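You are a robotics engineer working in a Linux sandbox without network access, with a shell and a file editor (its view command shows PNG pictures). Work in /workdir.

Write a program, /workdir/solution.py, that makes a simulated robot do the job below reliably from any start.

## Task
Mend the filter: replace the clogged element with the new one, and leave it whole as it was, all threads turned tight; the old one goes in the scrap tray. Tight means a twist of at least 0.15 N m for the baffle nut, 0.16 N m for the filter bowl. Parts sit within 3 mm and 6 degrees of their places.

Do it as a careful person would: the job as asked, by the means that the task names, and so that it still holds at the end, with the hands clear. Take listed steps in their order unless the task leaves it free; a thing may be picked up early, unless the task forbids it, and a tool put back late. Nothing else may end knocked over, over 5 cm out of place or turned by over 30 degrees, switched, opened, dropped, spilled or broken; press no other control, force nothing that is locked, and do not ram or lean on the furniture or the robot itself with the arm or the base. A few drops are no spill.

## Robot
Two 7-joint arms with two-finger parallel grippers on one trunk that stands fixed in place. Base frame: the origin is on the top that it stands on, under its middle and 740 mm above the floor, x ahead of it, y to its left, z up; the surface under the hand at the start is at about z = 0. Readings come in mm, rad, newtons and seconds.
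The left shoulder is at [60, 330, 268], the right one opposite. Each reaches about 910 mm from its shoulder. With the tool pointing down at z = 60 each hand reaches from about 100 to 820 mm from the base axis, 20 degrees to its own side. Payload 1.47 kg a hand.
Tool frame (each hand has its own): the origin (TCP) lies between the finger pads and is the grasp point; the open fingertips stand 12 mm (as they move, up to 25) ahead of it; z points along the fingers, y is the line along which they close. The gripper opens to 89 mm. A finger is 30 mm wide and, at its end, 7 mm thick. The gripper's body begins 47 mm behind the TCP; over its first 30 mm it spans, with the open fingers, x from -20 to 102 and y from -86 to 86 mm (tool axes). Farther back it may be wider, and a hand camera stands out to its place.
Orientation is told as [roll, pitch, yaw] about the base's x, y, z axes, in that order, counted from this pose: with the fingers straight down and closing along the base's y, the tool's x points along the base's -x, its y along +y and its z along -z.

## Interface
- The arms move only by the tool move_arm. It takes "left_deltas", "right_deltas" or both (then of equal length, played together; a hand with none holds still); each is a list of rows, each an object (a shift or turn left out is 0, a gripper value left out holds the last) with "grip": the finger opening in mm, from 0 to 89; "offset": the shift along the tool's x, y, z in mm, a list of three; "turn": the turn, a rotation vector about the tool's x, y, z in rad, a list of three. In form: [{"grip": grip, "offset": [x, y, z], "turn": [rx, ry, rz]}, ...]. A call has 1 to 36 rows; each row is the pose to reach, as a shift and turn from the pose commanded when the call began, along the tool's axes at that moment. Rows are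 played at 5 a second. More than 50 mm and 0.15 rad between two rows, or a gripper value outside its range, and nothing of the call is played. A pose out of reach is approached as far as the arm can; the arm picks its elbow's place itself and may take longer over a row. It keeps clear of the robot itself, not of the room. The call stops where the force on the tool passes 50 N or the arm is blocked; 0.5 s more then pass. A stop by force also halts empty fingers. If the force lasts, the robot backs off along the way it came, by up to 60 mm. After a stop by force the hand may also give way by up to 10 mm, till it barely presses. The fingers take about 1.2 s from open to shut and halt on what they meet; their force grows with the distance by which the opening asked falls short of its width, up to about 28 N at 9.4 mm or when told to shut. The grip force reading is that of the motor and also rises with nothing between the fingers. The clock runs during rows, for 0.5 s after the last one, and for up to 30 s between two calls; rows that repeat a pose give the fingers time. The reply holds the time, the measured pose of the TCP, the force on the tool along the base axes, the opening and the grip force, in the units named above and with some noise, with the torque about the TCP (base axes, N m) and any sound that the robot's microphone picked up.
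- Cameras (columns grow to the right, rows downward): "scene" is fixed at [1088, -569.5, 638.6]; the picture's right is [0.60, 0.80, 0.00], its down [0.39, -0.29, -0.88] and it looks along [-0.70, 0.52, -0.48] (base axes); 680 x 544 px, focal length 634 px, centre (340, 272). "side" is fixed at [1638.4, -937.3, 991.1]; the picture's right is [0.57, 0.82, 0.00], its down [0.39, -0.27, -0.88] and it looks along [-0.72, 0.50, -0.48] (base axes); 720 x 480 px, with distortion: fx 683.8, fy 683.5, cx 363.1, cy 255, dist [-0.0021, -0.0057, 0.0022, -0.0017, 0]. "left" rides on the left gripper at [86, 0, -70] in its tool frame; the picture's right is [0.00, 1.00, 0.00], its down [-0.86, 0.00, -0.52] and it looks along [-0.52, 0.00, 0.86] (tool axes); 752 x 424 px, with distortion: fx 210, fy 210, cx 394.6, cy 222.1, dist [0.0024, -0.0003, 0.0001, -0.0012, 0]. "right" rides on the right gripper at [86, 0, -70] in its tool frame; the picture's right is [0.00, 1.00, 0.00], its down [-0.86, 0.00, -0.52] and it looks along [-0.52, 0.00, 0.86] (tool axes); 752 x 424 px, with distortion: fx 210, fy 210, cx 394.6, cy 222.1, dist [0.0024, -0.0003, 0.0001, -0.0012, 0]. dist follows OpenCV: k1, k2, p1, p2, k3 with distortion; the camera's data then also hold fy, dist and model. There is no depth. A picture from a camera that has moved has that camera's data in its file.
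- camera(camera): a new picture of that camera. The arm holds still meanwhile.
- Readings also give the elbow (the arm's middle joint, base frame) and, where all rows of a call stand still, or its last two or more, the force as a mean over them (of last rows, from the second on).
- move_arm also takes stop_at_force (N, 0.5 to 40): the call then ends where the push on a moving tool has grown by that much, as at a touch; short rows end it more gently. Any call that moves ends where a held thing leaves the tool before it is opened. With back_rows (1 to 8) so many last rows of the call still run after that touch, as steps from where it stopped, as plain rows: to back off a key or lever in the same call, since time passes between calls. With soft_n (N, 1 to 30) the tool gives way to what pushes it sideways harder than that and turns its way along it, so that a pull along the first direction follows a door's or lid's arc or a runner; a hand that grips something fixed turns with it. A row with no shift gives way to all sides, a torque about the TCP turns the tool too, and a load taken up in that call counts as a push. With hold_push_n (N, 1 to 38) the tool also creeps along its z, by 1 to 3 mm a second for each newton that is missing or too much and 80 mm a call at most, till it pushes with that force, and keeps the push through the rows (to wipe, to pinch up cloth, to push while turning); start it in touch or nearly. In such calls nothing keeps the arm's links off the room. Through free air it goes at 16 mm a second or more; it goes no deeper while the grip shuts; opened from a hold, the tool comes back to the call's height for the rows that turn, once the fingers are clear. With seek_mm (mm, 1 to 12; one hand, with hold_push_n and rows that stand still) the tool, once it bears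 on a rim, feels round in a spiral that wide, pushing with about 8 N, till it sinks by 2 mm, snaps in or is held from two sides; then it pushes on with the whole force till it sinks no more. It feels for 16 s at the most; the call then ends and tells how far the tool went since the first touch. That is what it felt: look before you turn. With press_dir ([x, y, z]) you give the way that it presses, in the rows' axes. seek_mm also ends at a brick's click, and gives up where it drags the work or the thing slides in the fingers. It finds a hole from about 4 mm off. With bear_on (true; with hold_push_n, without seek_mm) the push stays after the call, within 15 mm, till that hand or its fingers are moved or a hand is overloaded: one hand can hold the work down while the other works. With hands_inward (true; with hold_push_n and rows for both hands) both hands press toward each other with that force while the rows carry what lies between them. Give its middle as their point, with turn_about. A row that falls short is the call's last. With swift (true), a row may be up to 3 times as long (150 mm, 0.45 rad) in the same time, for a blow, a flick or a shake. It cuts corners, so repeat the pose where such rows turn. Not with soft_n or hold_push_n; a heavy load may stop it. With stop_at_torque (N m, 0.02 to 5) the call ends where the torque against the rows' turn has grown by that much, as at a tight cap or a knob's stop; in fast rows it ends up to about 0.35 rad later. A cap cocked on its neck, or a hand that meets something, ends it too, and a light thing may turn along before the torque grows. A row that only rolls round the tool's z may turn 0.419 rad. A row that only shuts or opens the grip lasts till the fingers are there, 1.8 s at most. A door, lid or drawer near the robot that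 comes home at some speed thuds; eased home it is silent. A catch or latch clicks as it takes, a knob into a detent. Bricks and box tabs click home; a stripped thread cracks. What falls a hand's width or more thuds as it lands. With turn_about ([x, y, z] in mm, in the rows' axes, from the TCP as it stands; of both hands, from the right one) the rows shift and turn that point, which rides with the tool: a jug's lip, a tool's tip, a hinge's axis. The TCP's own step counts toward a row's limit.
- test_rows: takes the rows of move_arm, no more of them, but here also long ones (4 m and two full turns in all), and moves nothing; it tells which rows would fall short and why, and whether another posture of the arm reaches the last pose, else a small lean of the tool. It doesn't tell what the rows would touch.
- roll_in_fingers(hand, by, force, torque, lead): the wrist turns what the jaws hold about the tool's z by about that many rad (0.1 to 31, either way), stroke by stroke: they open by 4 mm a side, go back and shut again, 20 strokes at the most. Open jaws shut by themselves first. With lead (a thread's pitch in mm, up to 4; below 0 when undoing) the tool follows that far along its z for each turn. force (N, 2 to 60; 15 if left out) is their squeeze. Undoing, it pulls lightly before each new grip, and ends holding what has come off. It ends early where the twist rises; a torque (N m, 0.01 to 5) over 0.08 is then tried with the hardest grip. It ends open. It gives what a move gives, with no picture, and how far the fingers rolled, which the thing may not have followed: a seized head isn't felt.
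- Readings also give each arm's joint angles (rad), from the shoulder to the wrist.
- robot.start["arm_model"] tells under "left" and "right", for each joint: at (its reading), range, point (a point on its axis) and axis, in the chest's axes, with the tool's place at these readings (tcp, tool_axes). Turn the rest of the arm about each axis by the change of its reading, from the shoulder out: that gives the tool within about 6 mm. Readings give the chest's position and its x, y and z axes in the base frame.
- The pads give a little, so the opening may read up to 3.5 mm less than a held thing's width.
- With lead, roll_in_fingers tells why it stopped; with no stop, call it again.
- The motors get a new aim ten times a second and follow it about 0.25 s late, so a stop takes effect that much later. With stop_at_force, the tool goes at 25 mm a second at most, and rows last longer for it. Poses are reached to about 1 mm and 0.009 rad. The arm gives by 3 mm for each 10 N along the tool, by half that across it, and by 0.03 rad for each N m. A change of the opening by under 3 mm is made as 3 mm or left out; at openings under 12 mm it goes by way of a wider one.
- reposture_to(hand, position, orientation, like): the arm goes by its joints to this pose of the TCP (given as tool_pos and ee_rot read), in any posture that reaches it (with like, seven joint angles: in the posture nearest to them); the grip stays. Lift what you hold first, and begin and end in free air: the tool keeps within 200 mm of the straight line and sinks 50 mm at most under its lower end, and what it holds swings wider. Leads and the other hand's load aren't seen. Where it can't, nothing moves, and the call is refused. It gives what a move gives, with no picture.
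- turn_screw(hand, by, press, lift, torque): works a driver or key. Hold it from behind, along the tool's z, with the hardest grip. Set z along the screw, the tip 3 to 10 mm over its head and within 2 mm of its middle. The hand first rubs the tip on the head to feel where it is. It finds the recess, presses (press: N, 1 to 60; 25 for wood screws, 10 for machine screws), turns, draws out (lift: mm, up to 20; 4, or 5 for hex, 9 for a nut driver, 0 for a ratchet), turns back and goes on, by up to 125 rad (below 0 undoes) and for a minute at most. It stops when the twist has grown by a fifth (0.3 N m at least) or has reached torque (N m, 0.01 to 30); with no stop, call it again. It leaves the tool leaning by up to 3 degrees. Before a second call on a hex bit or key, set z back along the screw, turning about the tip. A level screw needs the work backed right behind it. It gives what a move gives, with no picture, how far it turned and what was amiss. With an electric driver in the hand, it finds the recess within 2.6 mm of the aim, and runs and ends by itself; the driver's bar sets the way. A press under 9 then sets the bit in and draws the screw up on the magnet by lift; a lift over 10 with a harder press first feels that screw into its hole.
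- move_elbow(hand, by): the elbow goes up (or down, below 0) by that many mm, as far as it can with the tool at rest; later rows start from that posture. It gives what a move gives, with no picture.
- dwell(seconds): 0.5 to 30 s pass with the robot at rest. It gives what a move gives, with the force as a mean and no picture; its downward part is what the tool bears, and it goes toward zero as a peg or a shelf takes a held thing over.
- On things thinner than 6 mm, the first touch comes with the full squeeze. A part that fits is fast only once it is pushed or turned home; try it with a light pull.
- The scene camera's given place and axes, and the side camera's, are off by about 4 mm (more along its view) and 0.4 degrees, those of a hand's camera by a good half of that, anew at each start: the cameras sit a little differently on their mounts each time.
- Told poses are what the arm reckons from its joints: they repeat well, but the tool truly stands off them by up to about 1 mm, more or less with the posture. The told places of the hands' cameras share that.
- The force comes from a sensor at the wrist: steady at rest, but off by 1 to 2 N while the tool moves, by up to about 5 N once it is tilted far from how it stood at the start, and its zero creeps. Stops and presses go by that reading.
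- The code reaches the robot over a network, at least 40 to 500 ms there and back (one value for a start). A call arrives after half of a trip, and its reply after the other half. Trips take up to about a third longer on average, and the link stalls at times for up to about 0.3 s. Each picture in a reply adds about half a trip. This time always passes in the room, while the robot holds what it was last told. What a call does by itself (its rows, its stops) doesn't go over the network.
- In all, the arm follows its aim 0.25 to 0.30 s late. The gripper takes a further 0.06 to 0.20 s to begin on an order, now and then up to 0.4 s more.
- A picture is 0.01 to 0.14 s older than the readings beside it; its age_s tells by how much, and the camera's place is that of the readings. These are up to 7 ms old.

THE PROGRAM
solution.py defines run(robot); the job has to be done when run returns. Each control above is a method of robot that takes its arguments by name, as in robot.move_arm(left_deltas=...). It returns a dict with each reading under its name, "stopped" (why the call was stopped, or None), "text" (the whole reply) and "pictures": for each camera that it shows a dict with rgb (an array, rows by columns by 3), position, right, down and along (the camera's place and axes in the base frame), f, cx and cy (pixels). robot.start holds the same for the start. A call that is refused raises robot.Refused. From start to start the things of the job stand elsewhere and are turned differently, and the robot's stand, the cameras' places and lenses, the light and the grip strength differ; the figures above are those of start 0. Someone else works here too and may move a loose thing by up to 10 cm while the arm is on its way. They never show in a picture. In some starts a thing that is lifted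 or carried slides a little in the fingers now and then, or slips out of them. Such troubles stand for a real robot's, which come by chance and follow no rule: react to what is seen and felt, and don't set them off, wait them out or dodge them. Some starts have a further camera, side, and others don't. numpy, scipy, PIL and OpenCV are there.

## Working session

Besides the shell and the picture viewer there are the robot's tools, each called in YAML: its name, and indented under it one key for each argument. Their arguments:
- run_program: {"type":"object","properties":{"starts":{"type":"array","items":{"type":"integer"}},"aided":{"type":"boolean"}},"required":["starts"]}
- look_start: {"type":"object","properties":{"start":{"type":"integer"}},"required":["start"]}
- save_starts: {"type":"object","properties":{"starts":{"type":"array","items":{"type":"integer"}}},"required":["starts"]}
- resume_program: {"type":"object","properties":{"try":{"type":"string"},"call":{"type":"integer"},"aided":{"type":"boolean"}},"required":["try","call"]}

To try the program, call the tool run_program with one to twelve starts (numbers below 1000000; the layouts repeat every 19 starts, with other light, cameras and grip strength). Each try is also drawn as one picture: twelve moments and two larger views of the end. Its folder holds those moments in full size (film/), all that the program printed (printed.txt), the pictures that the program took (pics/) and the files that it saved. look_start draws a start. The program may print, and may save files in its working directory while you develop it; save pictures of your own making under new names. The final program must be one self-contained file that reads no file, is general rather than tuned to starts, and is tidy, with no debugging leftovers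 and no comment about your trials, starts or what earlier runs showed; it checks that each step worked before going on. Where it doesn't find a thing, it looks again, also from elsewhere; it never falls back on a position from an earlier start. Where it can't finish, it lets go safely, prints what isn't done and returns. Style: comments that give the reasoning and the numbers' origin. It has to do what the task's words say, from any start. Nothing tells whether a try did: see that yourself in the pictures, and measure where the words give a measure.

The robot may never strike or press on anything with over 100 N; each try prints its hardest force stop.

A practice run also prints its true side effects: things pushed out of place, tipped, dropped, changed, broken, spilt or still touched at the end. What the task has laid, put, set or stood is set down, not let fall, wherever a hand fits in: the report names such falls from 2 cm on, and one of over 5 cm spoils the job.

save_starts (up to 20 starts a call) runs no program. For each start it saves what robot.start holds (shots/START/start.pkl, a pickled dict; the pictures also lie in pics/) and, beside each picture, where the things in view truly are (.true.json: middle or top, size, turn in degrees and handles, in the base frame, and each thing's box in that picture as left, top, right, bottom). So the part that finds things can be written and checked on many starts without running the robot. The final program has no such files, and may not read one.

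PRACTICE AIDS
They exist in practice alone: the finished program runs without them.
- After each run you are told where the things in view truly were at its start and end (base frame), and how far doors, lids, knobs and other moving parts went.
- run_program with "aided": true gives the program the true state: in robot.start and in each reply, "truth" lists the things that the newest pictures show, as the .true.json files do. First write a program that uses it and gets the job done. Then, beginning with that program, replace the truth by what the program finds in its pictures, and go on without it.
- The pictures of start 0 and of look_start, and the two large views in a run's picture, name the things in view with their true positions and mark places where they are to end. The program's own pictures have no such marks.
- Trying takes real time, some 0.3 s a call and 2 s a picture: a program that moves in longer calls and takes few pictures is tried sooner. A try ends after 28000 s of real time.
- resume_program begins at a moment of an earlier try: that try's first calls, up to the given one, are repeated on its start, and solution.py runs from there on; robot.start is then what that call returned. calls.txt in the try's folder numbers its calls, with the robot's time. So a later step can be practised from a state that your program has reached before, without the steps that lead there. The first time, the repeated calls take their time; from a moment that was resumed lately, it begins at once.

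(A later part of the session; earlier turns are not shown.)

```bash
cd /workdir; cat src/a_head.py; cat src/c_arm.py
```

```text
"""Changes the element of an air filter.

The guard, the bowl and the baffle nut come off and are stood on the bench, the clogged element goes in the scrap
tray, and the new element and the three parts go on in the opposite order. Things are found by matching their outlines
in the hand cameras' pictures. Each step is checked by grip width, touch, twist, sound or sight, and is done again
from where the part then is if the check fails.

Lengths are in mm, angles in rad and forces in N. A pose is (x, y, z, yaw, tilt) in the base frame.
"""
from dataclasses import dataclass
from itertools import cycle

import cv2
import numpy as np
from scipy.spatial.transform import Rotation

UP = np.array([0.0, 0.0, 1.0])


class Setback(Exception):
    """A step failed and may be tried again."""


def heading(yaw):
    return np.stack([np.cos(yaw), np.sin(yaw), np.zeros_like(yaw, float)], axis=-1)


def at(xy, z):
    return np.array([xy[0], xy[1], z], float)


def unit(vectors):
    return vectors / np.linalg.norm(vectors, axis=-1, keepdims=True)


def wrap(angle):
    return (angle + np.pi) % (2 * np.pi) - np.pi


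def tool_axes(yaw, tilt=0.0):
    """The tool's axes as columns. At no tilt the fingers point down; a tilt above 0 raises the camera's side."""
    ahead, lean = heading(yaw), np.asarray(tilt)[..., None]
    return np.stack([UP * np.sin(lean) - ahead * np.cos(lean), heading(yaw + np.pi / 2),
                     -UP * np.cos(lean) - ahead * np.sin(lean)], axis=-1)


def placed(points, pose):
    """A thing's own points in the base frame. It stands upright at no tilt and lies along its yaw at a right angle."""
    pose = np.asarray(pose, float)
    axes = tool_axes(pose[..., 3], pose[..., 4]) * (-1, 1, -1)
    return points @ np.swapaxes(axes, -1, -2) + pose[..., None, :3]


def round_body(*circles):
    """Points on circles, each given as (radius, height)."""
    return np.vstack([heading(np.arange(24) * np.pi / 12) * radius + UP * height for radius, height in circles])


def square_body(half_length, half_width, *heights):
    """Points on a rectangle at each of these heights."""
    rim = [(u, v) for u in np.linspace(-1, 1, 5) for v in np.linspace(-1, 1, 5) if max(abs(u), abs(v)) == 1]
    return np.array([(u * half_length, v * half_width, z) for z in heights for u, v in rim])


# ---------------------------------------------------------------------------------------------------------------------
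# The things. Their sizes were measured with the cameras, the fingers' opening and the fingertips' touch.
# ---------------------------------------------------------------------------------------------------------------------

# How a patch differs from what lies round it, as weights on log red, green and blue. The divisor is the least
# difference that such a patch shows against the grey bench, so a true edge gives 1 or more.
LIGHT = np.array([1, 1, 1]) / 0.6
BLUE = np.array([-1, 0, 1]) / 0.25
BLUISH = np.array([-1, 0, 1]) / 0.07
RED = np.array([1, -1, 0]) / 0.4


@dataclass(frozen=True, eq=False)
class Thing:
    name: str
    patches: list   # convex bodies, each as (points, colour), whose outlines show in a picture
    step: float     # spacing of the guesses in a search, small against the thing
    yaws: tuple     # the turns that look different


@dataclass(frozen=True, eq=False)
class Part(Thing):
    radius: float
    height: float
    seat: float         # z of its foot when it is home on the filter
    width: float        # the fingers' opening when they hold it
    hold: float         # height of the pads' middle over its foot
    rest: float = 0     # how far over its seat it rests before it is turned or pushed home
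    rim: float = 43     # how far over its seat it meets the filter if it is off centre
    pitch: float = 0    # of its thread
    face: tuple = ()    # (opening, height over its foot) of a flat face that both fingertips can touch from above


GUARD_WALL = round_body((27, 0), (27, 64))
DRAIN_CAP = round_body((7, 88), (7, 96), (2.5, 102))
STUD_TOP, TRAY_FLOOR = 105.0, 4.0


def element(name, colour):
    patches = [(round_body((13, 0), (13, 34)), colour), (round_body((13, 34)), colour), (round_body((3, 33)), -LIGHT)]
    return Part(name, patches, 4, (0,), radius=13, height=34, seat=62, width=25.6, hold=23)


OLD, NEW = element("clogged element", -LIGHT), element("new element", LIGHT)
GUARD = Part("bowl guard", [(GUARD_WALL, BLUE), (round_body((27, 64)), BLUE), (round_body((24.2, 64)), -BLUE)], 7, (0,),
             radius=27, height=64, seat=50, width=54.3, hold=54, rest=1, rim=88, face=(47, 64))
BOWL = Part("filter bowl", [(round_body((23, 0), (23, 86)), BLUISH), (round_body((21, 88)), BLUISH), (DRAIN_CAP, -LIGHT)],
            5, (0,), radius=23, height=102, seat=50, width=46.4, hold=63, rest=6, rim=11, pitch=2, face=(24, 88))
# The nut is held by its knob, with the fingertips just over the flange.
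NUT = Part("baffle nut", [(round_body((16, 0), (16, 3), (12.3, 14)), -LIGHT), (round_body((12.3, 14)), -LIGHT),
                          (round_body((3.4, 14)), -LIGHT)],
           4, (0,), radius=16, height=14, seat=96, width=24.8, hold=17, rest=6, rim=9, pitch=1, face=(12, 14))
FILTER = Thing("filter", [(square_body(60, 45, 0, 8), BLUISH), (GUARD_WALL + UP * GUARD.seat, BLUE),
                          (DRAIN_CAP + UP * BOWL.seat, -LIGHT)], 11, tuple(np.arange(10) * np.pi / 10))
TRAY = Thing("scrap tray", [(square_body(70, 55, 0, 30), RED)], 12, tuple(np.arange(12) * np.pi / 12))
# The leaflet is a sheet of 420 x 305 that leans back by 30 degrees; its place is the middle of its lower edge.
SHEET = (square_body(210, 152.5, 0) + (0, 152.5, 0)) @ Rotation.from_euler("x", -np.pi / 3).as_matrix()
LEAFLET = Thing("leaflet", [(SHEET, LIGHT)], 22, tuple(np.arange(42) * np.pi / 21))

SHOULDERS = {"left": np.array([60.0, 330.0, 268.0]), "right": np.array([60.0, -330.0, 268.0])}


class Bench:
    """What is known of where the things are, and how much room they leave."""

    def __init__(self):
        self.places = {}                        # poses of the things that stand or lie on the bench
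        self.stack = [OLD, NUT, BOWL, GUARD]    # the parts that are on the filter

    @property
    def stack_top(self):
        return max([STUD_TOP] + [part.seat + part.height for part in self.stack])

    def local(self, thing, points):
        """Where points lie along and across a thing."""
        pose = self.places[thing]
        return [(points[..., :2] - pose[:2]) @ heading(pose[3] + turn)[:2] for turn in (0, np.pi / 2)]

    def off_tray(self, points):
        """How far outside the tray's walls points lie; below 0 inside."""
        if TRAY not in self.places:
            return np.full(points.shape[:-1], 1000.0)
        u, v = self.local(TRAY, points)
        return np.maximum(abs(u) - 68, abs(v) - 53)

    def clearance(self, points, without=()):
        """About how far each point is from the nearest thing or the robot's fixed parts."""
        x, y, z = np.moveaxis(points, -1, 0)

        def post(centre, radius, top):
            return np.maximum(np.hypot(x - centre[0], y - centre[1]) - radius, z - top)

        def box(u, v, half_length, half_width, top):
            return np.maximum(np.maximum(abs(u) - half_length, abs(v) - half_width), z - top)

        gaps = [np.full(x.shape, 1000.0)]
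        if "robot" not in without:
            # The arms' columns, and the mast with its foot.
            gaps += [post(shoulder, 65, 600) for shoulder in SHOULDERS.values()]
            gaps += [post((0, 0), 25, 600), post((0, 0), 45, 60), box(x, y, 75, 30, 90)]
        for thing, pose in self.places.items():
            if thing in without:
                continue
            u, v = self.local(thing, points)
            if thing is FILTER:
                # The plate with its bolts, the head with its ports, the boss, and what is stacked on that.
                gaps += [box(u, v, 60, 46, 14), box(u, v, 56, 34, 50), post(pose, 22, 62),
                         post(pose, max([3] + [part.radius for part in self.stack]), self.stack_top)]
            elif thing is TRAY:
                gaps.append(np.maximum(abs(self.off_tray(points)) - 2, z - 30))
            elif thing is LEAFLET:
                # The wedge under the sheet, back to the end of its prop.
                gaps.append(np.max([abs(u) - 210, z * 0.5 - v * 0.866, v - 195, z - 265], axis=0))
            else:
                middles = placed(np.outer([0, 0.5, 1], UP) * thing.height, pose)
                gaps += [post(p, thing.radius, p[2] + thing.radius * abs(np.sin(pose[4]))) for p in middles]
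        return np.min(gaps, axis=0)


# ---------------------------------------------------------------------------------------------------------------------
# The arms
# ---------------------------------------------------------------------------------------------------------------------

# From the arm model: the wrist lies behind and beside the TCP, and upper arm and forearm add up to 649.
WRIST_BACK, WRIST_ASIDE, WRIST_RADIUS, WRIST_REACH = 247.0, 76.0, 50.0, 642.0
# The last joint is in the middle of its range when the tool's yaw is half a turn from the bearing off the shoulder.
# That yaw less the bearing is called the roll here. Near the ends of the range the whole arm winds itself up.
ROLL_RANGE = np.pi - 0.7
# The middle of the pads lies this far ahead of the TCP when they hold one of the parts.
PAD_AHEAD = 12.0


def tip_reach(width):
    """How far the fingertips stand ahead of the TCP at an opening, as measured by touching the bench."""
    return float(np.interp(width, [26, 46, 54, 70, 89], [25.5, 23.7, 22.8, 19.0, 13.0]))


def hand_points(width):
    """Points on the hand's skin in the tool frame: fingers, palm, body, camera and wrist."""
    half, tip = width / 2, tip_reach(width)
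    points = [(x, side * (half + out), z) for x in (-15, 0, 15) for side in (-1, 1)
              for out, z in ((0, tip), (7, tip), (12, tip - 22), (24, tip - 45), (42, -47))]
    points += [(x, y, -47) for x in (-20, 20) for y in (-45, -15, 15, 45)]
    points += [(x, y, z) for x in (-40, 40) for y in (-60, -20, 20, 60) for z in (-80, -120)]
    points += [(-58, y, -90) for y in (-20, 20)]
    points += [(x, y, z) for x in (50, 76, 102) for y in (-16, 16) for z in (-50, -90)]
    return np.vstack([points, round_body(*[(WRIST_RADIUS, z) for z in (-170, -230, -290)])[::3]])


class Link:
    """Passes calls to the robot and keeps its newest readings."""

    def __init__(self, robot):
        self.robot = robot
        self.reading = robot.start
        self.snaps = 0      # how often the microphone has heard a push fit go home

    def ask(self, control, **arguments):
        try:
            return getattr(self.robot, control)(**arguments)
        except self.robot.Refused as refusal:
            raise Setback(f"{control} was refused: {refusal}") from None

    def move(self, control, **arguments):
        self.reading = self.ask(control, **arguments)
        self.snaps += any(line.startswith("heard") and "snap" in line for line in self.reading["text"].splitlines())
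        return self.reading


class Arm:
    """Plans and makes the moves of one arm."""

    def __init__(self, link, bench, side):
        self.link, self.bench, self.side = link, bench, side
        self.shoulder = SHOULDERS[side]
        self.home = self.bearing(self.pos)
        self.mount = np.zeros(6)    # how its camera sits off the told place: a shift and a turn in the camera's axes
        self.held = None
        self.lean = 0.0             # the tool's tilt at which the held part is upright
        self.shunned = []           # poses that the arm turned out not to reach

    def read(self, name):
        return np.array(self.link.reading[f"{self.side}_{name}"], float)

    @property
    def pos(self):
        return self.read("tool_pos")

    @property
    def axes(self):
        return Rotation.from_euler("xyz", self.read("ee_rot")).as_matrix() @ tool_axes(0)

    @property
    def pad(self):
        return self.pos + PAD_AHEAD * self.axes[:, 2]

    @property
    def width(self):
        return float(self.read("width"))

    @property
    def pose(self):
        """The last joint tells which whole turn the yaw is in, so that no move winds that joint past its end."""
        axes = self.axes
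        yaw = np.arctan2(-axes[0, 1], axes[1, 1])
        rough = self.bearing(self.pos) + np.pi + self.read("joint angles")[6] * np.sign(self.shoulder[1])
        return np.array([*self.pos, rough + wrap(yaw - rough), np.arctan2(axes[2, 0], -axes[2, 2])])

    def bearing(self, points):
        return np.arctan2(points[..., 1] - self.shoulder[1], points[..., 0] - self.shoulder[0])

    def distance(self, points):
        return np.linalg.norm(points[..., :2] - self.shoulder[:2], axis=-1)

    def wrist(self, poses):
        along = tool_axes(poses[..., 3], poses[..., 4])[..., 2]
        out = heading(self.bearing(poses))
        aside = unit(out - along * np.sum(out * along, axis=-1, keepdims=True))
        return poses[..., :3] - WRIST_BACK * along - WRIST_ASIDE * aside

    def stretch(self, poses):
        return np.linalg.norm(self.wrist(poses) - self.shoulder, axis=-1)

    def strain(self, poses):
        """How far the arm is from comfort: folded up it meets itself, and stretched out it has no play."""
        stretch = self.stretch(poses)
        return np.maximum(230 - stretch, 0) + np.maximum(stretch - 590, 0)

    def room(self, poses, width, without=()):
        """The least gap between the things on the bench and the hand, its load and the forearm, at each pose."""
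        points = hand_points(width)
        if self.held:
            load = self.held.patches[0][0][::3] - UP * self.held.hold
            points = np.vstack([points, load @ tool_axes(0, self.lean) + UP * PAD_AHEAD])
        hand = points @ np.swapaxes(tool_axes(poses[..., 3], poses[..., 4]), -1, -2) + poses[..., None, :3]
        wrist = self.wrist(poses)[..., None, :]
        forearm = wrist + unit(self.shoulder - wrist) * np.array([[0], [60], [120]])
        return np.minimum(self.bench.clearance(hand, without).min(axis=-1),
                          self.bench.clearance(forearm, (*without, "robot")).min(axis=-1) - WRIST_RADIUS)

    def route(self, goal, width):
        """Poses on an arc round the shoulder to the goal, raised over whatever is in the way; or None."""
        ends = np.array([self.pose, goal])
        share = np.linspace(0, 1, 25)
        poses = ends[0] + share[:, None] * (ends[1] - ends[0])
        radius, bearing = (np.interp(share, [0, 1], of(ends)) for of in (self.distance, self.bearing))
        poses[:, :2] = (self.shoulder + radius[:, None] * heading(bearing))[:, :2]
        # A gap of 25 is wanted all along, but near an end no more than grows from what that end has.
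        gone = np.linalg.norm(poses[:, None, :2] - ends[:, :2], axis=-1)
        wanted = np.minimum(25, np.min(self.room(ends, width) - 1 + gone / 3, axis=1))
        for _ in range(40):
            tight = self.room(poses, width) < wanted
            if not tight.any():
                break
            poses[tight, 2] += 10
        else:
            return None
        # One rise and one fall, begun a pose early and ended a pose late, since the arm cuts corners.
        z = np.minimum(np.maximum.accumulate(poses[:, 2]), np.maximum.accumulate(poses[::-1, 2])[::-1])
        poses[1:-1, 2] = np.max([z[:-2], z[1:-1], z[2:]], axis=0)
        return poses[1:] if self.stretch(poses[1:]).max() < WRIST_REACH else None

    def around(self, points, tilts=(0.0,)):
        """Aims with the pads at one of these points, at any roll and any of these tilts."""
        return [(*point, self.bearing(point) + np.pi + turn, tilt)
                for point in points for turn in np.arange(-7, 8) * np.pi / 10 for tilt in tilts]

    def plan(self, aims, hover, width, without=()):
        """Picks the easiest of the aims (poses of the pads' middle) that the hand can sink to from so far above.

        Gives the way to the pose above it and the TCP's pose at the aim, or None.
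        """
        poses = np.array(aims, float).reshape(-1, 5)
        axes = tool_axes(poses[:, 3], poses[:, 4])
        roll = (poses[:, 3] - self.bearing(poses)) % (2 * np.pi)
        poses[:, 3] = self.bearing(poses) + roll
        poses[:, :3] -= PAD_AHEAD * axes[..., 2]
        columns = poses[:, None] + np.outer([0, 15, 30, hover / 2, hover], [0, 0, 1, 0, 0])
        room = self.room(columns, width, without).min(axis=1)
        usable = (room > 3) & (abs(roll - np.pi) < ROLL_RANGE) & (self.stretch(columns).max(axis=1) < WRIST_REACH)
        usable &= poses[:, 2] + (axes[:, 2] @ hand_points(width).T).min(axis=1) > 2
        for pose in self.shunned:
            usable &= np.linalg.norm((poses - pose) / (30, 30, 30, 0.7, 0.2), axis=1) > 1
        cost = 12 * abs(roll - np.pi) + 40 * abs(poses[:, 4]) + self.strain(poses) / 2 - 2 * np.minimum(room, 25)
        for index in [i for i in np.argsort(cost) if usable[i]][:40]:
            way = self.route(columns[index, -1], width)
            if way is not None and self.can_follow([*way, poses[index]]):
                return way, poses[index]
        return None

    def spaced(self, way, step, turn, ease=False):
        """Poses along a way that are at most a step and a turn apart; eased, they start and end slowly."""
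        way = np.vstack([self.pose, way])
        change = np.diff(way, axis=0)
        rows = np.maximum(np.linalg.norm(change[:, :3], axis=1) / step, np.hypot(*change[:, 3:].T) / turn)
        rows = np.r_[0, np.cumsum(rows + 1e-6)]
        share = np.linspace(0, 1, int(rows[-1] * (np.pi / 2 if ease else 1)) + 2)[1:]
        if ease:
            share = (1 - np.cos(np.pi * share)) / 2
        return [np.array([np.interp(part * rows[-1], rows, column) for column in way.T]) for part in share]

    def rows_to(self, poses):
        pos, axes = self.pos, self.axes
        return [{"offset": (axes.T @ (pose[:3] - pos)).tolist(),
                 "turn": Rotation.from_matrix(axes.T @ tool_axes(*pose[3:])).as_rotvec().tolist()} for pose in poses]

    def can_follow(self, way):
        poses = self.spaced(way, 50, 0.4)
        poses = poses[::-1][::len(poses) // 36 + 1][::-1]
        return "would fall short" not in self.link.ask("test_rows", **{self.side + "_deltas": self.rows_to(poses)})["text"]

    def play(self, rows, **options):
        """Plays rows and tells why they ended early, if they did. Fingers that close further have lost their load."""
        reply = self.link.move("move_arm", **{self.side + "_deltas": rows}, **options)
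        if self.held and self.width < self.held.width - 5:
            part, self.held = self.held, None
            if np.linalg.norm(self.pad[:2] - self.bench.places[FILTER][:2]) < 12:
                self.bench.stack.append(part)
            raise Setback(f"the {part.name} slipped out of the fingers")
        return reply["stopped"] or ("out of reach" if "out of reach" in reply["text"] else "")

    def follow(self, way, step, grip=None, **options):
        """Moves along a way in calls of up to 36 rows and under half a turn; tells why it ended early, if it did."""
        poses = self.spaced(way, step, 0.13, ease="stop_at_force" not in options)
        poses.append(poses[-1])
        while poses:
            count, start = 1, self.pose
            while count < min(36, len(poses)) and np.abs(poses[count][3:] - start[3:]).sum() < 3:
                count += 1
            rows = self.rows_to(poses[:count])
            if grip is not None:
                rows[0]["grip"] = float(grip)
            stop = self.play(rows, **options)
            if stop:
                return stop
            poses = poses[count:]
        return ""

    def travel(self, way, width):
        stop = self.follow(way, 30) if self.held else self.follow(way, 40, width)
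        if stop:
            self.shunned.append(way[-1])
            raise Setback(f"the {self.side} arm was held up on its way: {stop}")

    def go_to(self, xy, z, roll):
        """Takes the hand, pointing down, to this height or as much higher as it needs; tells whether it could."""
        goals = np.array([(*xy[:2], z + up, self.bearing(xy) + roll, 0) for up in range(0, 200, 20)])
        goals = goals[self.room(goals, 89) > 12]
        way = self.route(goals[0], 89) if len(goals) else None
        if way is None or not self.can_follow(way):
            return False
        self.travel(way, 89)
        return True

    def park(self, roll=None):
        """Raises the hand on the bearing that it started on: swung outward, the elbow could meet a wall."""
        place = at(self.shoulder + 350 * heading(self.home), 540)
        if roll is None and np.linalg.norm(self.pos - place) < 10:
            return
        roll = roll or np.clip(self.pose[3] - self.bearing(self.pos), 0.6, 2 * np.pi - 0.6)
        if not self.go_to(place, place[2], roll):
            raise Setback(f"the {self.side} arm can't get out of the way")

    def unwind(self):
        """High over the bench, brings the joints back to the plain posture with the elbow straight up."""
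        self.follow([self.pose + (0, 0, 420 - self.pos[2], 0, 0)], 30)
        bearing = self.bearing(self.pos)
        place = at(self.shoulder + np.clip(self.distance(self.pos), 300, 550) * heading(bearing), 450)
        like = [-bearing * np.sign(self.shoulder[1]), 0, 0, 1.4, 0, 1.5, 0]
        self.link.move("reposture_to", hand=self.side, position=place.tolist(),
                       orientation=[0.0, 0.0, float(wrap(bearing + np.pi))], like=[float(angle) for angle in like])

    def level(self, pose, z, step=20):
        """Moves to a height on the upright line through a pose."""
        return self.follow([np.array([*pose[:2], z, *pose[3:]])], step)

    def feel(self, pose, z, force):
        """Sinks slowly on that line toward a height; tells why it ended early, if it did."""
        way = [np.array([*pose[:2], height, *pose[3:]]) for height in (max(z, self.pos[2] - 3), z)]
        return self.follow(way, 4, stop_at_force=force)

    def touch(self, pose, z):
        """Sinks until it meets something, which should be at height z; tells how much higher it was, or None.

        3 N is just over the sensor's noise while the tool moves, so an early stop counts only once it repeats.
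        """
        last = np.inf
        for _ in range(5):
            if "force" not in self.feel(pose, z - 10, 3):
                return None
            if self.pos[2] < z + 1.2 or self.pos[2] > last - 0.7:
                break
            last = self.pos[2]
        return self.pos[2] - z

    def open(self, width):
        self.held = None
        self.play([{"grip": float(min(width, 89))}] * 2)

    def close_on(self, part):
        self.play([{"grip": 0}] * 2)
        return abs(self.width - part.width) < 3
```

```bash
cd /workdir; cat src/d_view.py src/e_eyes.py
```

```text
# ---------------------------------------------------------------------------------------------------------------------
# Seeing
# ---------------------------------------------------------------------------------------------------------------------

def sample(image, pixels):
    """An image's values at any array of pixel places, and 0 outside it. (remap limits the length of a row.)"""
    count = pixels[..., 0].size
    flat = np.zeros((-(-count // 1000) * 1000, 2), np.float32)
    flat[:count] = pixels.reshape(-1, 2)
    values = cv2.remap(image, flat.reshape(-1, 1000, 2), None, cv2.INTER_LINEAR)
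    return values.reshape(-1, *image.shape[2:])[:count].reshape(pixels.shape[:-1] + image.shape[2:])


class View:
    """A hand camera's picture, in log colours relative to the grey bench so that light and colour cast drop out."""

    def __init__(self, picture, arm):
        self.position = np.array(picture["position"], float)
        self.axes = np.array([picture[name] for name in ("right", "down", "along")])
        self.focal = np.array([picture["f"], picture.get("fy", picture["f"])])
        self.centre = np.array([picture["cx"], picture["cy"]])
        self.dist = picture.get("dist", np.zeros(5))
        self.mount = arm.mount
        rgb = np.asarray(picture["rgb"], np.float32) + 1
        self.clear = np.pad(np.ones(np.subtract(rgb.shape[:2], 4), np.float32), 2)    # 0 where nothing can be seen
        self.hide_hand(arm)
        # Most of what lies ahead between the shoulders is bare bench.
        pixels = self.project(grid((440, 0), 320, 12)[:, :3])
        bench = sample(rgb, pixels)[sample(self.clear, pixels) > 0.99]
        if len(bench) < 100:
            bench = rgb[self.clear > 0][::50]
        grey = np.median(bench / bench[:, 1:2], axis=0) * np.median(bench[:, 1])
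        # The 0.15 keeps the grain of black things small.
        self.colour = cv2.GaussianBlur(np.log(rgb / grey + 0.15).astype(np.float32), (0, 0), 0.8)
        # The change over three pixels, which is about the width of a blurred edge.
        self.slopes = [cv2.Sobel(self.colour, -1, *order, scale=3 / 8) for order in ((1, 0), (0, 1))]

    def project(self, points, mount_change=0.0):
        mount = self.mount + mount_change
        axes = Rotation.from_rotvec(mount[3:]).as_matrix() @ self.axes
        local = (points - self.position - mount[:3] @ self.axes) @ axes.T
        x, y = np.moveaxis(local[..., :2] / np.maximum(local[..., 2:], 1), -1, 0).clip(-3, 3)
        k1, k2, p1, p2, k3 = self.dist
        r2 = x * x + y * y
        gain = 1 + r2 * (k1 + r2 * (k2 + r2 * k3))
        return self.centre + self.focal * np.stack([x * gain + 2 * p1 * x * y + p2 * (r2 + 2 * x * x),
                                                    y * gain + 2 * p2 * x * y + p1 * (r2 + 2 * y * y)], axis=-1)

    def hide(self, points):
        """Leaves the convex body with these points out of all matching."""
        points = points[(points - self.position) @ self.axes[2] > 1]
        if len(points) > 2:
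            cv2.fillConvexPoly(self.clear, cv2.convexHull(self.project(points).round().astype(np.int32)), 0)

    def hide_hand(self, arm):
        half, tip = arm.width / 2, tip_reach(arm.width)
        # A finger's sections from tip to root, as (inner y, outer y, z), and then the palm.
        cuts = [(half, half + 8, tip + 1), (half, half + 14, tip - 22), (half, half + 27, tip - 42),
                (min(half, 25), half + 45, -50)]
        blocks = [[(x, side * y, z) for x in (-17, 17) for inner, outer, z in pair for y in (inner - 1, outer + 1)]
                  for side in (-1, 1) for pair in zip(cuts, cuts[1:])]
        blocks.append([(x, y, z) for x in (-20, 31) for y in (-60, 60) for z in (-47, -65)])
        for block in blocks:
            self.hide(arm.pos + np.array(block) @ arm.axes.T)

    def shows_bench(self, points):
        """Whether each point is in sight and as grey as the bench; floor and walls are 0.3 or more off grey."""
        pixels = self.project(points)
        return (sample(self.clear, pixels) > 0.99) & (np.ptp(sample(self.colour, pixels), axis=-1) < 0.15)


def grid(centre, reach, step, z=0.0, yaws=(0,), tilt=0.0):
    """Poses on a square grid."""
    x, y = (np.arange(middle - reach, middle + reach + 1, step) for middle in centre[:2])
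    return np.stack(np.meshgrid(x, y, z, yaws, tilt), axis=-1).reshape(-1, 5).astype(float)


def squash(values):
    """Limits values to 1 either way, so that many faint edges outweigh one glaring one."""
    return values / np.sqrt(1 + values * values)


def strength(change):
    """How strong a change of colour is. Hue counts more than brightness, which shadows change too."""
    return squash(np.linalg.norm(change @ np.array([[1, 1, 1], [-3, 0, 3], [-2, 4, -2]]).T / 0.9, axis=-1))


def rough_scores(thing, views, poses):
    """For each pose, how well the colours a step inside and outside of the thing's patches differ as they should."""
    total, seen = np.zeros((2, len(poses)))
    for points, colour in thing.patches:
        points = points[::max(len(points) // 12, 1)]
        spokes = points - points.mean(axis=0)
        step = 1.1 * thing.step * unit(spokes)
        inner = placed(points - np.where(abs(step) < abs(spokes), step, spokes), poses)
        outer = placed(points + step, poses)
        for view in views:
            image = np.dstack([view.colour @ colour, view.clear]).astype(np.float32)
            inside, outside = sample(image, view.project(inner)), sample(image, view.project(outer))
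            clear = inside[..., 1] * outside[..., 1]
            total += np.mean(clear * squash(inside[..., 0] - outside[..., 0]), axis=1)
            seen += np.mean(clear, axis=1)
    # A guess that is mostly hidden must not win on the few points that show.
    return total / np.maximum(seen + 0.1 * len(thing.patches), len(thing.patches))


OUTLINE_POINTS = 48


def outline(view, patch, pose):
    """Evenly spaced points of a patch on its outline in a picture, with the inward direction at each."""
    pixels = view.project(placed(patch, pose)).astype(np.float32)
    hull = cv2.convexHull(pixels, returnPoints=False)[:, 0]
    hull = np.r_[hull, hull[0]]
    sides = np.diff(pixels[hull], axis=0)
    gone = np.r_[0, np.cumsum(np.linalg.norm(sides, axis=1) + 1e-3)]
    marks = np.interp((np.arange(OUTLINE_POINTS) + 0.5) / OUTLINE_POINTS * gone[-1], gone, np.arange(len(hull)))
    side, share = marks.astype(int), marks[:, None] % 1
    points = patch[hull[side]] * (1 - share) + patch[hull[side + 1]] * share
    return points, unit(sides[side] @ [[0, 1], [-1, 0]] + 1e-6)


def edge_matcher(thing, view, values, steps):
    """A function that tells, for trial changes of the values, how sharp and how rightly coloured the outline is.

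    The values are the thing's pose and a change of the camera's mount; a change is counted in these steps. The outline
    is drawn once and taken to move in proportion, so that hundreds of trials cost little.
    """
    points, inward = (np.vstack(x) for x in zip(*[outline(view, patch, values) for patch, _ in thing.patches]))
    colours = np.repeat([colour for _, colour in thing.patches], OUTLINE_POINTS, axis=0)
    pixels = np.array([view.project(placed(points, v), v[5:]) for v in (values, *(values + steps / 100))])
    clear = sample(view.clear, pixels[0]) > 0.99
    pixels, inward, colours = pixels[:, clear], inward[clear], colours[clear]

    def match(changes):
        there = pixels[0] + np.tensordot(changes, 100 * (pixels[1:] - pixels[0]), 1)
        x, y = (sample(slope, there) for slope in view.slopes)
        across, along = x * inward[:, :1] + y * inward[:, 1:], x * inward[:, 1:] - y * inward[:, :1]
        return strength(across) - strength(along), squash(np.einsum("tpc,pc->tp", across, colours))

    return match if clear.any() else None


def fit(thing, views, guess, spread, passes=2):
    """Fits a thing's outline to the edges in the views, near a guess that may be off by about its spread.

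    Trials are drawn round the best so far and narrowed to their best tenth. Five spreads free the pose, and six more
    the camera's mount. Gives the values and a score: about 0.4 to 0.8 on the thing, under 0.35 on others.
    """
    guess, spread = (np.pad(np.array(x, float), (0, 11 - len(x))) for x in (guess, spread))
    steps = np.diag(spread)[spread > 0]
    best, scatter = np.zeros(len(steps)), np.eye(len(steps))
    random = np.random.default_rng(0)
    for _ in range(passes):
        anchor = best
        matchers = [m for m in (edge_matcher(thing, view, guess + anchor @ steps, steps) for view in views) if m]
        if not matchers:
            return guess, 0.0
        scatter = scatter + 0.02 * np.eye(len(steps))
        for _ in range(7):
            trials = random.multivariate_normal(best, scatter, 400)
            sharp, coloured = (np.hstack(x) for x in zip(*[match(trials - anchor) for match in matchers]))
            # An edge of the wrong colour still draws the outline, since what lies behind a thing isn't always bench.
            merit = np.mean(sharp + np.maximum(coloured, 0), axis=1) - 0.004 * np.sum(trials ** 2, axis=1)
            chosen = np.argsort(-merit)[:40]
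            best, scatter = trials[chosen].mean(axis=0), 0.8 * np.cov(trials[chosen].T) + 0.2 * scatter
    evidence = (sharp + coloured)[chosen[0]] / 2
    return guess + best @ steps, evidence.sum() / max(len(evidence), 0.83 * OUTLINE_POINTS * len(thing.patches))


def search(thing, views, guesses, turn):
    """Fits the most promising of many guesses, which are a turn apart in yaw; gives the best pose and its score."""
    if not len(guesses):
        return None, 0.0
    scores = np.hstack([rough_scores(thing, views, some) for some in np.array_split(guesses, len(guesses) // 8000 + 1)])
    found = []
    for _ in range(8):
        guess = guesses[np.argmax(scores)]
        values, score = fit(thing, views, guess, 0.6 * np.array([thing.step, thing.step, 0, turn, 0]))
        found.append((values[:5], score))
        near = np.linalg.norm(guesses[:, :2] - guess[:2], axis=1) < 2.5 * thing.step
        scores[near & (abs(wrap(guesses[:, 3] - guess[3])) <= 1.5 * turn)] = -1
    return max(found, key=lambda result: result[1])
```

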